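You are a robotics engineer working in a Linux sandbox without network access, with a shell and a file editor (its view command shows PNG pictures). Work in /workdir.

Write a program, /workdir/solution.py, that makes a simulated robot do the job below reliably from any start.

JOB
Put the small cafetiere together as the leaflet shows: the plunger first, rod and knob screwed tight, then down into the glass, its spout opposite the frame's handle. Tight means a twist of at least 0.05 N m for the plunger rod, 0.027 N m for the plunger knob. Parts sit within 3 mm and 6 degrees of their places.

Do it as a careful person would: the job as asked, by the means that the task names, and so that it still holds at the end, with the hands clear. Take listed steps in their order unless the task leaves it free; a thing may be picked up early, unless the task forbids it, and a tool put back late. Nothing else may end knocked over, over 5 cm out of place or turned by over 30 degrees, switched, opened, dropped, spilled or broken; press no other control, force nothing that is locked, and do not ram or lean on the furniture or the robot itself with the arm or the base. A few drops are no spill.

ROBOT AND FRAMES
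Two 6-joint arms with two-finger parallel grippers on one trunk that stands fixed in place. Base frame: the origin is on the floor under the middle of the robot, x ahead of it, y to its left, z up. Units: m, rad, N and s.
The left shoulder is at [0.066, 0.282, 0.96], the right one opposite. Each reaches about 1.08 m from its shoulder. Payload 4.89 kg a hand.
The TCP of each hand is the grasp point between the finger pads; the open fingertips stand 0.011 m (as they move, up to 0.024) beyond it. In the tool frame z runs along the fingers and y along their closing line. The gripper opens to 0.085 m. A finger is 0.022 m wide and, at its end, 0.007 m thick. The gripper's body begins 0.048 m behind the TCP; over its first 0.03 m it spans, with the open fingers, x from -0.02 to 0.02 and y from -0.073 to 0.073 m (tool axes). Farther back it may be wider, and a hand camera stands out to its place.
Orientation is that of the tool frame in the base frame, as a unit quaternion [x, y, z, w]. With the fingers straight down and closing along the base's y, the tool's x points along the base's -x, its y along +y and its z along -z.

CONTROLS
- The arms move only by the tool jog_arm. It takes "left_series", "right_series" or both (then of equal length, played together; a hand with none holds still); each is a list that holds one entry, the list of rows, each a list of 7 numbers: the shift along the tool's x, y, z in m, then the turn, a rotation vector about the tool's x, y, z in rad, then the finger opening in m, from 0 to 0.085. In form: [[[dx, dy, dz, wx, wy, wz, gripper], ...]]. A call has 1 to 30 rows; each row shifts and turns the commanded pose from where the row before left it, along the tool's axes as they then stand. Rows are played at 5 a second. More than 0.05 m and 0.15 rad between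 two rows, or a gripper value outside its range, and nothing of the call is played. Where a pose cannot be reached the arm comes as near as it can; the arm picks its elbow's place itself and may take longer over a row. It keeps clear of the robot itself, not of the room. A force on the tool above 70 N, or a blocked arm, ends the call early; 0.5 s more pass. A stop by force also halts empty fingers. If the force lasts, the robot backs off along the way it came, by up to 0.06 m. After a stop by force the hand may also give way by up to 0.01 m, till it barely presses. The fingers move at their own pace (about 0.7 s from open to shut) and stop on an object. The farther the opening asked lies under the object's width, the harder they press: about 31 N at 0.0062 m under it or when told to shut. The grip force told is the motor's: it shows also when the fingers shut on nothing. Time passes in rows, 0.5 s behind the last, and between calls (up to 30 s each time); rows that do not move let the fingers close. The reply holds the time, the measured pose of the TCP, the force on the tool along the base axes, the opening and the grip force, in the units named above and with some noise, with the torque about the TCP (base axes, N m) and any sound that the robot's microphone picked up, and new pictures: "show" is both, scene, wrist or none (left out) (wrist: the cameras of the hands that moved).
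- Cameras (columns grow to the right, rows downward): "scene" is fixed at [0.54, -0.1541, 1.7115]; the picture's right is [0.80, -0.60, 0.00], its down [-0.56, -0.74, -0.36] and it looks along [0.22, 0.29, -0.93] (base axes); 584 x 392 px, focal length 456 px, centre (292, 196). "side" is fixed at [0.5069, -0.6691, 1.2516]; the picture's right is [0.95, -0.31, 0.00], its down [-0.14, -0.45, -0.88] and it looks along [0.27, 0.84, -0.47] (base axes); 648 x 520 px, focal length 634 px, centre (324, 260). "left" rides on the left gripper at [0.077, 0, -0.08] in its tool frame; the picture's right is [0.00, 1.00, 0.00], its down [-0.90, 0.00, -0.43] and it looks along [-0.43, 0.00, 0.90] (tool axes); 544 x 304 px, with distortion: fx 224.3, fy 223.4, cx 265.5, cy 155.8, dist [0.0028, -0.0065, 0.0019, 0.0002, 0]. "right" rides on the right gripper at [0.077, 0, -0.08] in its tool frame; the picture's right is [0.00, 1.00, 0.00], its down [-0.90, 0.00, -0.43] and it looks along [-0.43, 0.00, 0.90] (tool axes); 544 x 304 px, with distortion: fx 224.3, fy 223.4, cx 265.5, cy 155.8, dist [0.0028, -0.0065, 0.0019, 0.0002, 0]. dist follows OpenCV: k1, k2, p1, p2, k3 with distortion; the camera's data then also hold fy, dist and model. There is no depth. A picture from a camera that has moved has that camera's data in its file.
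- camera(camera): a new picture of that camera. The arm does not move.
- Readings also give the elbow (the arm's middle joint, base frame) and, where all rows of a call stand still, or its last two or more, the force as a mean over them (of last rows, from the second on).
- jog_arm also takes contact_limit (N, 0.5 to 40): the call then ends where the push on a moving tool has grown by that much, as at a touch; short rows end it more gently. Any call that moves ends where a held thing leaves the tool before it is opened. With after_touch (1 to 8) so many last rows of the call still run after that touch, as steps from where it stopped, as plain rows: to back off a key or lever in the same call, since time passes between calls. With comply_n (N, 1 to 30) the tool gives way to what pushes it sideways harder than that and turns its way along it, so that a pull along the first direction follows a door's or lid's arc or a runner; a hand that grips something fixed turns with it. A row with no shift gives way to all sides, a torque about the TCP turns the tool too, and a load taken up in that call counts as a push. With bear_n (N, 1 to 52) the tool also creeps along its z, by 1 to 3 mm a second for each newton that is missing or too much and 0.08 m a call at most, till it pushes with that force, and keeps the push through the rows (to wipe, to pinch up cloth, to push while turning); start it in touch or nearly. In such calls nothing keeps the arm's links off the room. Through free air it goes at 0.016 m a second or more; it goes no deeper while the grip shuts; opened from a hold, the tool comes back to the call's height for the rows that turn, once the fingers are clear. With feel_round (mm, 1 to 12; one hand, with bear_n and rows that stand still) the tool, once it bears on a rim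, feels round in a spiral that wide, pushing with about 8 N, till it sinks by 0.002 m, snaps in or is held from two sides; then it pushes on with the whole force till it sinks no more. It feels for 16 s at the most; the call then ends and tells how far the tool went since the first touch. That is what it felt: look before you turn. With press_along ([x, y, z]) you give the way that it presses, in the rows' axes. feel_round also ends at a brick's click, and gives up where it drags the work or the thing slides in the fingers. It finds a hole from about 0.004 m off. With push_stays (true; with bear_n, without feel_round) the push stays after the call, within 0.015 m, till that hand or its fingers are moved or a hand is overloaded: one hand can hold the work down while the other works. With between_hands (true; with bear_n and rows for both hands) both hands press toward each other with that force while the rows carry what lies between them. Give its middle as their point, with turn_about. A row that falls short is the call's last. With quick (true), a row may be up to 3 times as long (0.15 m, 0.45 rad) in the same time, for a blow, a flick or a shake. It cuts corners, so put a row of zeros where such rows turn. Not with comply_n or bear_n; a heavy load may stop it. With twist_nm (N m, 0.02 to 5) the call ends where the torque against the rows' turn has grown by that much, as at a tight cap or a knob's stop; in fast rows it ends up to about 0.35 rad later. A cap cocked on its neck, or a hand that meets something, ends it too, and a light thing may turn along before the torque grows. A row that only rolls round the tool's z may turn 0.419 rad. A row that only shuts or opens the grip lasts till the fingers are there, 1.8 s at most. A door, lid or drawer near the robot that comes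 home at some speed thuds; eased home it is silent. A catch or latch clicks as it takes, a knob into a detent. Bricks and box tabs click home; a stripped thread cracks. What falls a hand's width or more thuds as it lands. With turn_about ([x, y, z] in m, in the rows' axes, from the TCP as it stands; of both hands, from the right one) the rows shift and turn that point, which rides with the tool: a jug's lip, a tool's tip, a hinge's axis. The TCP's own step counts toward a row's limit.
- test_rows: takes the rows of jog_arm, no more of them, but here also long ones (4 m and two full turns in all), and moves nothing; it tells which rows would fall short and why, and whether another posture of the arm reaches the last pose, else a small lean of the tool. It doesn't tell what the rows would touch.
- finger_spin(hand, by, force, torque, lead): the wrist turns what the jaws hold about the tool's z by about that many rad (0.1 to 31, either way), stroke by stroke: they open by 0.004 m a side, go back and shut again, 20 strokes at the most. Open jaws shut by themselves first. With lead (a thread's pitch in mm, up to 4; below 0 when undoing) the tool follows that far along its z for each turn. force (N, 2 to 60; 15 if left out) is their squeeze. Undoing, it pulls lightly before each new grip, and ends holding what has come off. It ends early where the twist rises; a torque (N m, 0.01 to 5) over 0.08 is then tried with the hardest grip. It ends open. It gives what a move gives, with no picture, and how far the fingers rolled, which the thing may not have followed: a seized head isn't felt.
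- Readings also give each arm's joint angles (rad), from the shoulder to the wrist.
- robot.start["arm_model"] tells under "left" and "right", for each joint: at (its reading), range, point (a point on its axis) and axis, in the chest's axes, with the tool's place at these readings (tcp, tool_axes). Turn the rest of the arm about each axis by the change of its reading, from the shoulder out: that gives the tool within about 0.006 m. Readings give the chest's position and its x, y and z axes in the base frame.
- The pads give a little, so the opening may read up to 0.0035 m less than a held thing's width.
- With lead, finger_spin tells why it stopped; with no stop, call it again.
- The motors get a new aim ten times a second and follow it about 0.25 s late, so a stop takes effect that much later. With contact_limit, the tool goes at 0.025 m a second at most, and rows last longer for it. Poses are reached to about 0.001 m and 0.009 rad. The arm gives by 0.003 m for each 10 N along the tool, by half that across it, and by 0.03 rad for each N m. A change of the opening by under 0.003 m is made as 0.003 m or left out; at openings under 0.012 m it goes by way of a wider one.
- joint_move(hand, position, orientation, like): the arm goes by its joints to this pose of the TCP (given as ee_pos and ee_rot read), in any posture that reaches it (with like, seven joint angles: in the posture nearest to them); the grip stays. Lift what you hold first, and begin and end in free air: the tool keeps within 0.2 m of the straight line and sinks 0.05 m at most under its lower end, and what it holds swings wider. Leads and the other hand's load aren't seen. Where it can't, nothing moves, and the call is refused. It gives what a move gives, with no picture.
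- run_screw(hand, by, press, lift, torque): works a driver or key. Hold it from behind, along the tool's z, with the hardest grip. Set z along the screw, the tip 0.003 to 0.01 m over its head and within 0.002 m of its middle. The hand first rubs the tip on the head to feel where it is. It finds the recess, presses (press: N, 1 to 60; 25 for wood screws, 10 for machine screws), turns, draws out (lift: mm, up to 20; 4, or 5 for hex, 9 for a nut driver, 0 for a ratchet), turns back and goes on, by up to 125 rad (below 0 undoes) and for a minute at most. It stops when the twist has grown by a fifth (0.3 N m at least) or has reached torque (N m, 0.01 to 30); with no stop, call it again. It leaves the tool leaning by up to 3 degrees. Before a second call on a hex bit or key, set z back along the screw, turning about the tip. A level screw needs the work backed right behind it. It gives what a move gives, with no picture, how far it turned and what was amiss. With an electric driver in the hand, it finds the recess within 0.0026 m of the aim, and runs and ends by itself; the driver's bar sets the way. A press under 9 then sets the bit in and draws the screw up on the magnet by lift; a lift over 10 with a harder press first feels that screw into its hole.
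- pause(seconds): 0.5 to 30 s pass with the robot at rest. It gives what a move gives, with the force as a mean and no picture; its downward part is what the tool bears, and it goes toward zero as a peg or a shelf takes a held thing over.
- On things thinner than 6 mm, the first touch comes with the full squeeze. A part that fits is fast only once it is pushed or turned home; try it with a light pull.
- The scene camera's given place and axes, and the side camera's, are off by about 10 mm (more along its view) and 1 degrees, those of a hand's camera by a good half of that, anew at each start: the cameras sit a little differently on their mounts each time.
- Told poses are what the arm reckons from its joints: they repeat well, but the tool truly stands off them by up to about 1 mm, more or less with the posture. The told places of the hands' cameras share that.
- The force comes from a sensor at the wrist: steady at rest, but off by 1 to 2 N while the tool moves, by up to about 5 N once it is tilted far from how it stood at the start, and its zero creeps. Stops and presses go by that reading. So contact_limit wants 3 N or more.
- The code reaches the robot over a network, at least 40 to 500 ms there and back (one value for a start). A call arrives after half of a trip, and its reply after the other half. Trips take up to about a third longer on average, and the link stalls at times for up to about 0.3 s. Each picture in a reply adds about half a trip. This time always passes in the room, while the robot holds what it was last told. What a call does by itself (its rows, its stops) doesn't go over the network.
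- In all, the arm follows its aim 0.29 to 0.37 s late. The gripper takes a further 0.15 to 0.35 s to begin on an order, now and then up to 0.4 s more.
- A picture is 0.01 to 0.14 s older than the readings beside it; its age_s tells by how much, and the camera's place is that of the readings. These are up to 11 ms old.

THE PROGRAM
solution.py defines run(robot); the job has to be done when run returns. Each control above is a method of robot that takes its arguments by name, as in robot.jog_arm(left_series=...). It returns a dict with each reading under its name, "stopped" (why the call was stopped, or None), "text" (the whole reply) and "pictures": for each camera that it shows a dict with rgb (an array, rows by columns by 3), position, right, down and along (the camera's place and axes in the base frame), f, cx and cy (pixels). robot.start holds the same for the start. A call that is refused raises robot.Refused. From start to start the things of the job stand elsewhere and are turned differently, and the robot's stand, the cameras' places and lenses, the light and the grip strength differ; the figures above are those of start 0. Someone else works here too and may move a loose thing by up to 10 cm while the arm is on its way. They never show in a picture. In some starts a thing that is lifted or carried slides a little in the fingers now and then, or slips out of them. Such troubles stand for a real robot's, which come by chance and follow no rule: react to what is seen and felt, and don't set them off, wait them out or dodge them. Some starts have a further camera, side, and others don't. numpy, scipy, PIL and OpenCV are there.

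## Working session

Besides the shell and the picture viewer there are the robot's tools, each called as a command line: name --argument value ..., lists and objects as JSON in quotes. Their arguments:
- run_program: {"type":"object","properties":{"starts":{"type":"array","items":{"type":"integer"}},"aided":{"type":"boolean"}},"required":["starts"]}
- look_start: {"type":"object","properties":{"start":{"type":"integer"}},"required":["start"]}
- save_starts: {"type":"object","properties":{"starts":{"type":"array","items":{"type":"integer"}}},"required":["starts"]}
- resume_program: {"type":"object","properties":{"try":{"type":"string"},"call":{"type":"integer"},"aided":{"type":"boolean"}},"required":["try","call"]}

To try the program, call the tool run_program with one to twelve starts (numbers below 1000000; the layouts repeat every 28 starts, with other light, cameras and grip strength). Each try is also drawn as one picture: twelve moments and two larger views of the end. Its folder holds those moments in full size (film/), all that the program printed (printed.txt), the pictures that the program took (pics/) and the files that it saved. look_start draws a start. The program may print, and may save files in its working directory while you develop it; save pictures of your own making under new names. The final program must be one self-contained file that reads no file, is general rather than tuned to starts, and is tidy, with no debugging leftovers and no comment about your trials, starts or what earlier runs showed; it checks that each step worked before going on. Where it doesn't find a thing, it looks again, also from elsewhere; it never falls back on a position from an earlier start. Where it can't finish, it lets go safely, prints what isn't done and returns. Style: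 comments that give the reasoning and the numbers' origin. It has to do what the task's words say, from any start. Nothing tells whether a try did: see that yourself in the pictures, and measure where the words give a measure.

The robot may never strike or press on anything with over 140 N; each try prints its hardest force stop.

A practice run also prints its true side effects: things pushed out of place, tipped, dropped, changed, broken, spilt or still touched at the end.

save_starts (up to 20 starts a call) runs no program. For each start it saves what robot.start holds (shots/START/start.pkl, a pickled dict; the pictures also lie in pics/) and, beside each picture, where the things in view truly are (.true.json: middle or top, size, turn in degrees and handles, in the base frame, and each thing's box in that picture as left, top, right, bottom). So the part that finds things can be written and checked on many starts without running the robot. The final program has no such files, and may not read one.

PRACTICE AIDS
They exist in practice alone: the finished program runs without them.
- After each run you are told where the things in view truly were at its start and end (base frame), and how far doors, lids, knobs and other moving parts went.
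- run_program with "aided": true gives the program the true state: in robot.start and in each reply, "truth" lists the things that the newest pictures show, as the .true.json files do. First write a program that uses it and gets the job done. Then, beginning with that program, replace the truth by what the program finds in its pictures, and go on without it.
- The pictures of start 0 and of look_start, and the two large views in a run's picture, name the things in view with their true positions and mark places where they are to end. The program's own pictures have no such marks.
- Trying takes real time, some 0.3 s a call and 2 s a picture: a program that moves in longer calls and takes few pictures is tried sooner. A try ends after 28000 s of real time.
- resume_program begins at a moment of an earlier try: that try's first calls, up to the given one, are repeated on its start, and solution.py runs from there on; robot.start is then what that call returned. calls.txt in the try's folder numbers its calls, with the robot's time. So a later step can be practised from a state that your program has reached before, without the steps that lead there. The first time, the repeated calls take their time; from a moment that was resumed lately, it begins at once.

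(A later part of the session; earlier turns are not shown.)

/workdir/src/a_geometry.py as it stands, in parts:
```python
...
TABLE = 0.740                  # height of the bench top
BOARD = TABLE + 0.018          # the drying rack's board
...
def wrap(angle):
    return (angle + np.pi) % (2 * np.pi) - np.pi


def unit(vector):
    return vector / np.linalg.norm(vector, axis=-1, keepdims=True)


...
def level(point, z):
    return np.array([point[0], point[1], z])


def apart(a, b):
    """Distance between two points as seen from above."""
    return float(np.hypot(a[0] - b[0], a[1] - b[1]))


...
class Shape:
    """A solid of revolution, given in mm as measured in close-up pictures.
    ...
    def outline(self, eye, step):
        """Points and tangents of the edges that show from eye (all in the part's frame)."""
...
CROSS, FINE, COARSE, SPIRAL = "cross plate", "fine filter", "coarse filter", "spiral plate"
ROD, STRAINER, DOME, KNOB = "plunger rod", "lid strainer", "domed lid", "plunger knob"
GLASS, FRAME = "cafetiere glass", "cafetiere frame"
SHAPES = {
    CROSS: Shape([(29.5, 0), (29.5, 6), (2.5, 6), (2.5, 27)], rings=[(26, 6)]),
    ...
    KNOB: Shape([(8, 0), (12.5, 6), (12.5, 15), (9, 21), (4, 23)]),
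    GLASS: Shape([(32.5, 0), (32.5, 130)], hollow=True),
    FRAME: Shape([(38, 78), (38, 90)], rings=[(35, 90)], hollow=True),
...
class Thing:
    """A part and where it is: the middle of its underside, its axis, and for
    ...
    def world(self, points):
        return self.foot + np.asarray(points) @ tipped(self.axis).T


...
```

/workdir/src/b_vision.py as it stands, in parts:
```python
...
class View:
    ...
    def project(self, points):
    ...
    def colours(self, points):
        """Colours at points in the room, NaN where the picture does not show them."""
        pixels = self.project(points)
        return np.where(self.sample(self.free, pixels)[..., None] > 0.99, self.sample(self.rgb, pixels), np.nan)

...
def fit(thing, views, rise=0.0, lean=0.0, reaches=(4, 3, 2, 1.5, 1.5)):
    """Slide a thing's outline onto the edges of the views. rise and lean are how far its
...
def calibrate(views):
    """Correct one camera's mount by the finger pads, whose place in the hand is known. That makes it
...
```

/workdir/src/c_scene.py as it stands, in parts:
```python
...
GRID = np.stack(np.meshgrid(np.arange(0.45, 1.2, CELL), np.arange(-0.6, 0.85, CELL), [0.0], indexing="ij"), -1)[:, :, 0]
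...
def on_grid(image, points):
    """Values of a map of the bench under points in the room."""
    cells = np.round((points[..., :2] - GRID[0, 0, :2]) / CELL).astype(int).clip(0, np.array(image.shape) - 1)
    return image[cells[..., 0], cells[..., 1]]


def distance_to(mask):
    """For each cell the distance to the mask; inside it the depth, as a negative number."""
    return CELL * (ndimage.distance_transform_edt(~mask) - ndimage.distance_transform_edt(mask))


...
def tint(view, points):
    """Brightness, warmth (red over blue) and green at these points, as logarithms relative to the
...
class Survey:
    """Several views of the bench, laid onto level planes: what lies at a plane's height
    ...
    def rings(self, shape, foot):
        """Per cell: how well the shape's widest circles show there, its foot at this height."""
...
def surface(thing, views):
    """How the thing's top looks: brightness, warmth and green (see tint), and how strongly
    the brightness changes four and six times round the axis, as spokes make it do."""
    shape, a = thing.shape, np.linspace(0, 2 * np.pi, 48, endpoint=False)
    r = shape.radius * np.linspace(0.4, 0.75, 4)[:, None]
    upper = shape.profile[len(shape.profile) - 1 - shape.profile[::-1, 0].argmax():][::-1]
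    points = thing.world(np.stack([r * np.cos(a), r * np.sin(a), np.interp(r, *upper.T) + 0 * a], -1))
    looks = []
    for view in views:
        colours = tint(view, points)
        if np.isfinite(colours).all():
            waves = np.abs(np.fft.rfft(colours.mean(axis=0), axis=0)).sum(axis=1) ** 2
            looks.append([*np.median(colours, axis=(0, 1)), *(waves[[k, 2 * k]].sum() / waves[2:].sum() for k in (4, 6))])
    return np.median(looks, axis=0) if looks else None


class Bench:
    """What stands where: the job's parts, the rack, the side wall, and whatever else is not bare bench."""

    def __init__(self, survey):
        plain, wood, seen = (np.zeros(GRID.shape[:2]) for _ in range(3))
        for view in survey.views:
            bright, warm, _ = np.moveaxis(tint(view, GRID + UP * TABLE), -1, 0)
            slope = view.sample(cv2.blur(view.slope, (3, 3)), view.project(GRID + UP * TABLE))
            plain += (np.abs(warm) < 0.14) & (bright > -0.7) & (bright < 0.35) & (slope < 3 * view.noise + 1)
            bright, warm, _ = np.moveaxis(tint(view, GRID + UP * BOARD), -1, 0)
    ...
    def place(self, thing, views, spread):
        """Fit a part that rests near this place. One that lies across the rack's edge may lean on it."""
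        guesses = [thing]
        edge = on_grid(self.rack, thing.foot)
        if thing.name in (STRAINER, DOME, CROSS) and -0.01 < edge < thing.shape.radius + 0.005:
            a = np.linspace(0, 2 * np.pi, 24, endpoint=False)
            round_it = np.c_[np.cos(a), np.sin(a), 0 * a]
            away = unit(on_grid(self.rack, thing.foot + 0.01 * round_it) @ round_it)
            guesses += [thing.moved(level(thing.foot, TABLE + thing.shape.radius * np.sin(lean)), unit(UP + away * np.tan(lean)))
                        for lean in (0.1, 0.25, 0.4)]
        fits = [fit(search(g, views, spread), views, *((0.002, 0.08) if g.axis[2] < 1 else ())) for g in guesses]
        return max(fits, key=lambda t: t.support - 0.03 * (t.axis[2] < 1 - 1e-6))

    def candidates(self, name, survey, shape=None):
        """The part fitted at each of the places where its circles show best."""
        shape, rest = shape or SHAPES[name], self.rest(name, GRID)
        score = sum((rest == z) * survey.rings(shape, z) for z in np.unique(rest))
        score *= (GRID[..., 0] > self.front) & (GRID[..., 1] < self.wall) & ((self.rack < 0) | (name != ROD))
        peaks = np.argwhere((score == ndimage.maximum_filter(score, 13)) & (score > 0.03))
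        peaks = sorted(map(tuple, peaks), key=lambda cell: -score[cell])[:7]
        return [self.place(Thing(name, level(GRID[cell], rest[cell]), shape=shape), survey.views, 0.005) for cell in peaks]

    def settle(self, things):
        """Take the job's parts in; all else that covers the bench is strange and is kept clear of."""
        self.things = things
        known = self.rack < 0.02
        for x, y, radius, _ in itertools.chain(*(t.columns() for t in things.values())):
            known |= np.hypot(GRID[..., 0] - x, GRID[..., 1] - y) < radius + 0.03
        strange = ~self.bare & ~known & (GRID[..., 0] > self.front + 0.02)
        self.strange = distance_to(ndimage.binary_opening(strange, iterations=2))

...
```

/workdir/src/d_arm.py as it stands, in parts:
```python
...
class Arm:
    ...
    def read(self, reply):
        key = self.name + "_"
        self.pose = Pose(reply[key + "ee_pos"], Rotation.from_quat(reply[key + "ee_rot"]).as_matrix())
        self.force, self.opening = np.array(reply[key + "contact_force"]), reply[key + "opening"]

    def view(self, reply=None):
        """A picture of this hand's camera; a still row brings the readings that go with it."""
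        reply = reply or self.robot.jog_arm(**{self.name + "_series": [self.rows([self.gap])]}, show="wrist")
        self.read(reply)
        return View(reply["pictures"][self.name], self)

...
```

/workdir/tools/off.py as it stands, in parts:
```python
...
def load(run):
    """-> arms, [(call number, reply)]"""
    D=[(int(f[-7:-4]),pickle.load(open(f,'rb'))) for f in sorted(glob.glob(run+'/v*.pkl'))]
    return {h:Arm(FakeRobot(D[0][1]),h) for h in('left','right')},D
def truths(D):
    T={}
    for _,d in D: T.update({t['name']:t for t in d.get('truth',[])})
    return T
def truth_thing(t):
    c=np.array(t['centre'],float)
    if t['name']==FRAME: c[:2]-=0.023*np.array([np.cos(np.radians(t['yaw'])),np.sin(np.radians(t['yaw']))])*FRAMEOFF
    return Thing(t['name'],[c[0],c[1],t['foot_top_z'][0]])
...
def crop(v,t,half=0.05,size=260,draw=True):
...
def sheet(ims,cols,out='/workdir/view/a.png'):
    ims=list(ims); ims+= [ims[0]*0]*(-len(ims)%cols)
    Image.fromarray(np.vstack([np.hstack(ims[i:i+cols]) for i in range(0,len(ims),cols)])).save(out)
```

```bash
cd /workdir && cat > dev/t6.py <<'E'
exec(open('/workdir/tools/off.py').read())
A=[];H=[];TOP=[]
for r in sorted(glob.glob('runs/01[56]_start*')):
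    arms,D=load(r); T=truths(D); V=[]
    for h,a in arms.items():
        W=[a.view(d) for _,d in D]; calibrate(W); V+=W
    g=fit(truth_thing(T[GLASS]),V); b=np.radians(T[GLASS]['yaw']+180+np.arange(-60,60.1,.5))[None]; z=np.arange(.135,0,-.0005)[:,None]
    P=g.foot+np.stack([.0325*np.cos(b)+0*z,.0325*np.sin(b)+0*z,z+0*b],-1); A+=[v.colours(P) for v in V]
    f=fit(truth_thing(T[FRAME]),V); y=np.radians(T[FRAME]['yaw']); rr=np.arange(-.02,.1001,.0005)[None]; z=np.arange(.125,-.01,-.0005)[:,None]
    P=f.foot+np.stack([rr*np.cos(y)+0*z,rr*np.sin(y)+0*z,z+0*rr],-1); H+=[v.colours(P) for v in V]
    u=np.arange(-.0675,.0675,.0005)[:,None]
    P=f.foot+np.stack([rr*np.cos(y)-u*np.sin(y),rr*np.sin(y)+u*np.cos(y),0*u*rr+.08],-1); TOP+=[v.colours(P) for v in V]
ims=[np.nanmean(A,0),np.nanmedian(H,0),np.nanmedian(TOP,0)]
sheet([cv2.resize(np.nan_to_num(i[:270]).clip(0,255).astype(np.uint8),None,fx=1.5,fy=1.5) for i in ims],3)
E
python dev/t6.py 2>&1 | grep -v -i warn
```

```text
(no output)
```

View /workdir/view/a.png

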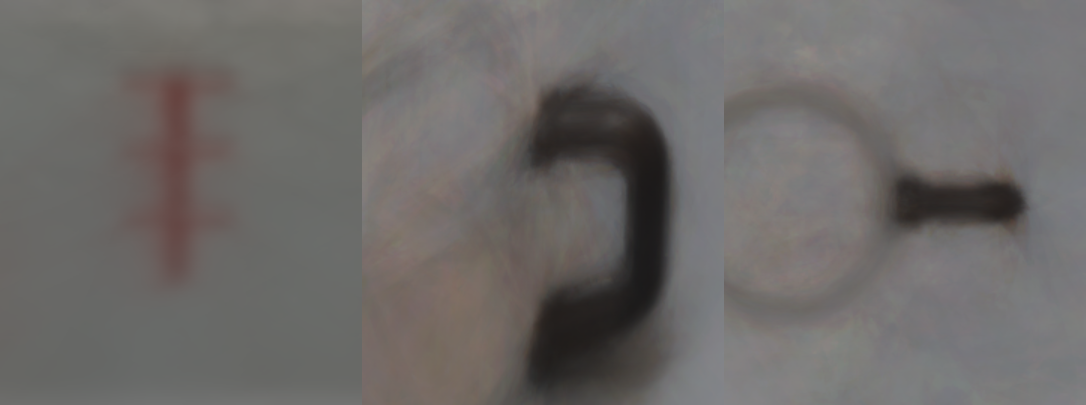

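```bash
cd /workdir && python - <<'E'
p='src/c_scene.py'; s=open(p).read()
s=s.replace('''class Bench:
''','''def mark(thing, views):
    """The bearing of the frame's black handle, or of the glass's red scale, which runs down
    from its spout; and how much darker or redder than the rest of the circle it is."""
    if thing.name == FRAME:
        line, channel, most = [(50, 84), (58, 84), (66, 82), (73, 74), (75, 62), (75, 50), (75, 38)], 0, 1.0
    else:
        line, channel, most = [(GLASS_RADIUS, z) for z in range(44, 110, 6)], 2, 0.3
    (r, z), a = np.array(line).T[..., None] / 1000, np.radians(np.arange(360))
    points = thing.world(np.stack([r * np.cos(a), r * np.sin(a), z + 0 * a], -1))
    signs = np.concatenate([np.clip(-tint(view, points)[..., channel], -most, most) for view in views])
    round_it = np.nansum(signs, axis=0) / np.maximum(np.isfinite(signs).sum(axis=0), len(line))
    round_it = ndimage.gaussian_filter1d(round_it - np.median(round_it), 2, mode="wrap")
    peak, near = round_it.argmax(), np.arange(-15, 16)
    weights = np.maximum(round_it[(peak + near) % 360] - 0.55 * round_it[peak], 1e-9)
    return np.radians(peak + near @ weights / weights.sum()), round_it[peak] / most


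def likeness(thing, views):
    """0 to 1: does what lies there look like this part? Outlines alone cannot tell the
    discs apart, nor the two lids. Each limit lies midway between the looks it parts."""
    if thing.name in (GLASS, FRAME):
        thing.bearing, clear = mark(thing, views)
        margin = (clear - 0.25) / 0.06
    elif (look := surface(thing, views)) is None:
        margin = -1.0
    else:
        bright, warm, green, four, _ = look
        dark, gold, cross = (-0.4 - bright) / 0.08, (green - 0.12) / 0.03, (four - 0.21) / 0.05
        margin = {CROSS: min(cross, -gold, -dark), FINE: gold, COARSE: dark, SPIRAL: -max(dark, gold, cross),
                  STRAINER: dark, DOME: -max(dark, gold, cross), KNOB: dark - 1}.get(thing.name, 9)
    return float(1 / (1 + np.exp(-np.clip(margin, -9, 9))))


class Bench:
''')
s=s.replace('''looks.append([*np.median(colours, axis=(0, 1)), *(waves[[k, 2 * k]].sum() / waves[2:].sum() for k in (4, 6))])''','''looks.append([*np.median(colours, axis=(0, 1)), waves[[4, 8]].sum() / waves[2:].sum()])''')
s=s.replace("the brightness changes four and six times round the axis, as spokes make it do.","the colour changes four times round the axis, as the cross plate's spokes make it do.")
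s=s.replace("bright, warm, green, four, _ = look","bright, _, green, four = look")
i=s.index('    def candidates('); j=s.index('    def settle(self')
s=s[:i]+'''    def find(self, name, shape, survey, others):
        """The part, fitted at the likeliest of the places where its circles show; None if none will do."""
        rest = self.rest(name, GRID)
        score = sum((rest == z) * survey.rings(shape, z) for z in np.unique(rest))
        if name in LEANERS:
            beside = (self.rack > 0) & (self.rack < shape.radius)
            score = np.maximum(score, 1.5 * beside * survey.rings(shape, (TABLE + BOARD) / 2))
        # Parts lie on the rack or amid bare bench, which rules out the leaflets' drawings of them.
        score *= (self.rack < 0) | ((distance_to(self.bare) < 0.05) & (GRID[..., 0] > self.front))
        for other in others:
            score *= np.hypot(*(GRID - other.foot).T[:2]).T > max(other.shape.radius, shape.radius)
        peaks = np.argwhere((score == ndimage.maximum_filter(score, 13)) & (score > 0.02))
        best, most = None, 0.13
        for cell in sorted(map(tuple, peaks), key=lambda cell: -score[cell])[:8]:
            thing = self.place(Thing(name, level(GRID[cell], rest[cell]), shape=shape), survey.views, 0.006)
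            merit = thing.support * likeness(thing, survey.views)
            if merit > most:
                best, most = thing, merit
        return best

'''+s[j:]
s=s.replace("thing.name in (STRAINER, DOME, CROSS) and","thing.name in LEANERS and")
open(p,'w').write(s)
p='src/a_geometry.py'; s=open(p).read()
s=s.replace('''SHAPES = {''','''LEANERS = (CROSS, STRAINER, DOME)       # flat and loose, so they may lie against the rack's edge
GLASS_RADIUS = 32.5
SHAPES = {''').replace("Shape([(32.5, 0), (32.5, 130)]","Shape([(GLASS_RADIUS, 0), (GLASS_RADIUS, 130)]")
open(p,'w').write(s)
E
cat > dev/t5.py <<'E'
exec(open('/workdir/tools/off.py').read())
from multiprocessing import Pool
def one(r):
    arms,D=load(r); D=D[:5]; T=truths(D); V=[]
    for h,a in arms.items():
        W=[a.view(d) for _,d in D]; calibrate(W); V+=W
    t0=time.time(); S=Survey(V); B=Bench(S); out=[]; found={}
    for n in (FINE,COARSE,FRAME,KNOB,STRAINER,CROSS,SPIRAL,ROD,DOME,GLASS):
        tr=truth_thing(T[n]); c=B.find(n,SHAPES[n],S,found.values())
        if c is None: out.append(f'{n[:6]} NONE'); continue
        found[n]=c; e=apart(c.foot,tr.foot)*1e3; lean=np.degrees(np.arccos(min(1,c.axis[2]))); m=c.support*likeness(c,V)
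        if e>3 or lean>.1 or m<.3 and n not in (GLASS,FRAME): out.append(f'{n} e{e:.0f} lean{lean:.0f}/{T[n]["tilt"]} m{m:.2f}')
        if n in(GLASS,FRAME): out.append(f'{n[10:]} m{m:.2f} clear{mark(c,V)[1]:.2f} db{np.degrees(wrap(c.bearing-np.radians(T[n]["yaw"]+180*(n==GLASS)))):.1f}')
    B.settle(found); pickle.dump(B,open('/tmp/bench_'+r.split('start')[1]+'.pkl','wb'))
    print(r[8:],round(time.time()-t0,1),'|'.join(out),flush=True)
if __name__=='__main__': Pool(2).map(one,sys.argv[1:] or sorted(glob.glob('runs/01[56]_start*')))
E
OMP_NUM_THREADS=1 python dev/t5.py 2>&1 | tail -14
```

```text
_start0 8.5 frame m0.37 clear0.77 db0.3|cafeti NONE
_start13 8.8 frame m0.35 clear0.76 db-0.2|spiral plate e1 lean0/0 m0.29|glass m0.30 clear0.50 db-0.9
_start1 9.5 frame m0.36 clear0.85 db1.0|glass m0.32 clear0.84 db1.1
_start17 9.8 frame m0.29 clear0.86 db-1.2|glass m0.27 clear0.45 db0.7
_start18 9.2 frame m0.36 clear0.81 db-1.3|glass m0.30 clear0.39 db0.4
_start21 10.6 frame m0.40 clear0.86 db-0.1|lid strainer e2 lean7/6 m0.39|glass m0.15 clear0.26 db1.5
_start20 9.9 frame m0.30 clear0.83 db0.0|domed lid e4 lean22/21 m0.38|glass m0.34 clear0.64 db-3.7
_start24 9.1 frame m0.39 clear0.90 db-1.0|glass m0.21 clear0.30 db-1.5
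_start27 9.9 frame m0.31 clear0.81 db-1.1|cafeti NONE
_start6 9.6 frame m0.37 clear0.69 db0.8|plunger rod e503 lean0/0 m0.18|cafeti NONE
_start9 9.2 frame m0.37 clear0.76 db0.6|glass m0.32 clear0.55 db-1.9
_start5 10.7 frame m0.33 clear0.86 db-0.4|domed lid e1 lean14/15 m0.35|glass m0.26 clear0.69 db-6.1
```

```bash
cd /workdir && cat > dev/t7.py <<'E'
exec(open('/workdir/tools/off.py').read())
ims=[]
for r in ('runs/015_start0','runs/016_start27','runs/016_start6','runs/016_start5'):
    arms,D=load(r); T=truths(D); V=[]
    for h,a in arms.items():
        W=[a.view(d) for _,d in D]; calibrate(W); V+=W
    t=truth_thing(T[GLASS]); f=fit(t,V); S=Survey(V); sc=S.rings(t.shape,TABLE)
    print(r,(f.foot-t.foot)*1e3,f.support,mark(f,V),on_grid(ndimage.maximum_filter(sc,3),t.foot),sc.max())
    W=sorted([v for v in V if v.outline(t)[3]>.5],key=lambda v:np.linalg.norm(v.eye-t.foot))
    W=(W*3)[:3]; ims+=[crop(v,t,draw=False) for v in W]+[crop(W[0],f)]
sheet(ims,4)
E
python dev/t7.py 2>&1 | grep -v -i warn
```

```text
runs/015_start0 [ 0.68 -0.12  0.  ] 0.24310057907222415 (np.float64(5.435504254795654), np.float64(0.21077058667726412)) 0.29462066 0.3013106
runs/016_start27 [-0.11  0.64 -0.  ] 0.2839775813305372 (np.float64(6.096282341780262), np.float64(0.1012292416650321)) 0.37941635 0.37941635
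runs/016_start6 [-0.24 -0.44  0.  ] 0.26702597734916345 (np.float64(6.226602064601437), np.float64(0.2253200421566366)) 0.35018915 0.35018915
runs/016_start5 [ 0.51 -0.05  0.  ] 0.22649340894462378 (np.float64(2.9733256926760907), np.float64(0.6885843350280959)) 0.2068978 0.33185992
```

View /workdir/view/a.png

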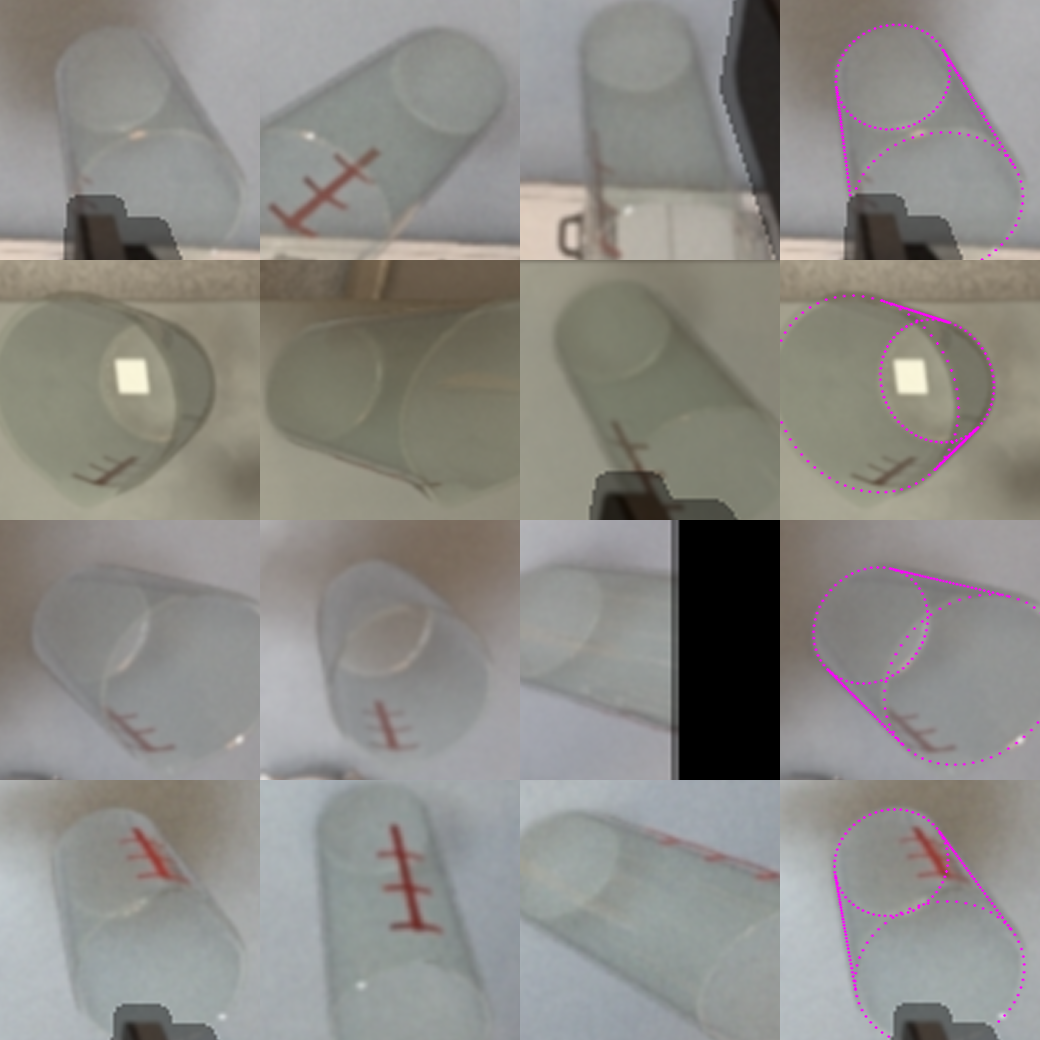

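```bash
cd /workdir && python - <<'E'
p='src/a_geometry.py'; s=open(p).read()
s=s.replace("GLASS_RADIUS = 32.5\n","").replace("Shape([(GLASS_RADIUS, 0), (GLASS_RADIUS, 130)], hollow=True)","Shape([(34, 0), (34, 130)], hollow=True)")
open(p,'w').write(s)
p='src/c_scene.py'; s=open(p).read()
s=s.replace("[(GLASS_RADIUS, z) for z in range(44, 110, 6)], 2, 0.3","[(34.3, z) for z in range(44, 110, 6)], 2, 0.15")
s=s.replace('''    signs = np.concatenate([np.clip(-tint(view, points)[..., channel], -most, most) for view in views])
    round_it = np.nansum(signs, axis=0) / np.maximum(np.isfinite(signs).sum(axis=0), len(line))
''','''    total = count = 1e-9
    for view in views:
        signs = -tint(view, points)[..., channel]
        # A view counts by how far apart it shows neighbouring bearings, across the mark.
        pixels = view.project(points)
        along, round_it = unit(np.gradient(pixels, axis=0) + 1e-9), np.roll(pixels, 1, axis=1) - pixels
        weights = np.abs(along[..., 0] * round_it[..., 1] - along[..., 1] * round_it[..., 0]) * np.isfinite(signs)
        if weights.any():
            total = total + (weights * np.nan_to_num(signs - np.nanmedian(signs)).clip(-most, most)).sum(axis=0)
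            count = count + weights.sum(axis=0)
    round_it = total / (count + 0.2 * np.mean(count)) + np.zeros(360)
''')
s=s.replace("margin = (clear - 0.25) / 0.06","margin = (clear - (0.4 if thing.name == FRAME else 0.12)) / 0.04")
s=s.replace("        for other in others:\n","        score *= (self.rack < 0) | (name != ROD)\n        for other in others:\n")
s=s.replace("best, most = None, 0.13","best, most = None, 0.12")
open(p,'w').write(s)
p='dev/t5.py'; s=open(p).read()
s=s.replace("        found[n]=c;","        if n in(GLASS,FRAME,ROD): o=B.find(n,SHAPES[n],S,[*found.values(),c]); out+=[f'2nd {n} {o.support*likeness(o,V):.2f}'] if o else []\n        found[n]=c;")
open(p,'w').write(s)
E
OMP_NUM_THREADS=1 python dev/t5.py 2>&1 | tail -14
```

```text
_start13 11.0 frame m0.35 clear0.80 db-0.2|spiral plate e1 lean0/0 m0.29|2nd cafetiere glass 0.18|glass m0.33 clear0.68 db-0.1
_start0 11.4 frame m0.37 clear0.64 db0.3|2nd plunger rod 0.13|2nd cafetiere glass 0.14|glass m0.36 clear0.44 db-0.5
_start17 10.7 frame m0.29 clear0.73 db-1.2|2nd plunger rod 0.16|2nd cafetiere glass 0.14|glass m0.40 clear0.61 db-0.2
_start1 10.3 frame m0.36 clear0.74 db1.3|2nd plunger rod 0.43|2nd cafetiere glass 0.18|glass m0.40 clear0.85 db-1.0
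_start18 10.8 frame m0.36 clear0.70 db-1.1|2nd cafetiere glass 0.16|glass m0.31 clear0.63 db-0.3
_start21 11.6 frame m0.40 clear0.69 db-0.3|lid strainer e2 lean7/6 m0.39|2nd plunger rod 0.16|glass m0.35 clear0.54 db0.1
_start24 10.3 2nd cafetiere frame 0.20|frame m0.39 clear0.72 db-0.7|2nd cafetiere glass 0.14|glass m0.37 clear0.57 db0.9
_start20 11.4 frame m0.30 clear0.72 db-0.2|2nd plunger rod 0.17|domed lid e4 lean22/21 m0.38|glass m0.46 clear0.78 db-0.9
_start6 10.2 frame m0.36 clear0.62 db0.6|2nd cafetiere glass 0.16|glass m0.36 clear0.44 db0.4
_start27 11.1 2nd cafetiere frame 0.14|frame m0.31 clear0.60 db-1.1|2nd cafetiere glass 0.17|glass m0.33 clear0.19 db0.5
_start9 10.6 frame m0.37 clear0.61 db0.2|2nd plunger rod 0.39|2nd cafetiere glass 0.17|glass m0.35 clear0.77 db0.1
_start5 11.5 frame m0.33 clear0.67 db-0.2|domed lid e1 lean14/15 m0.35|2nd cafetiere glass 0.20|glass m0.30 clear0.80 db-0.7
```

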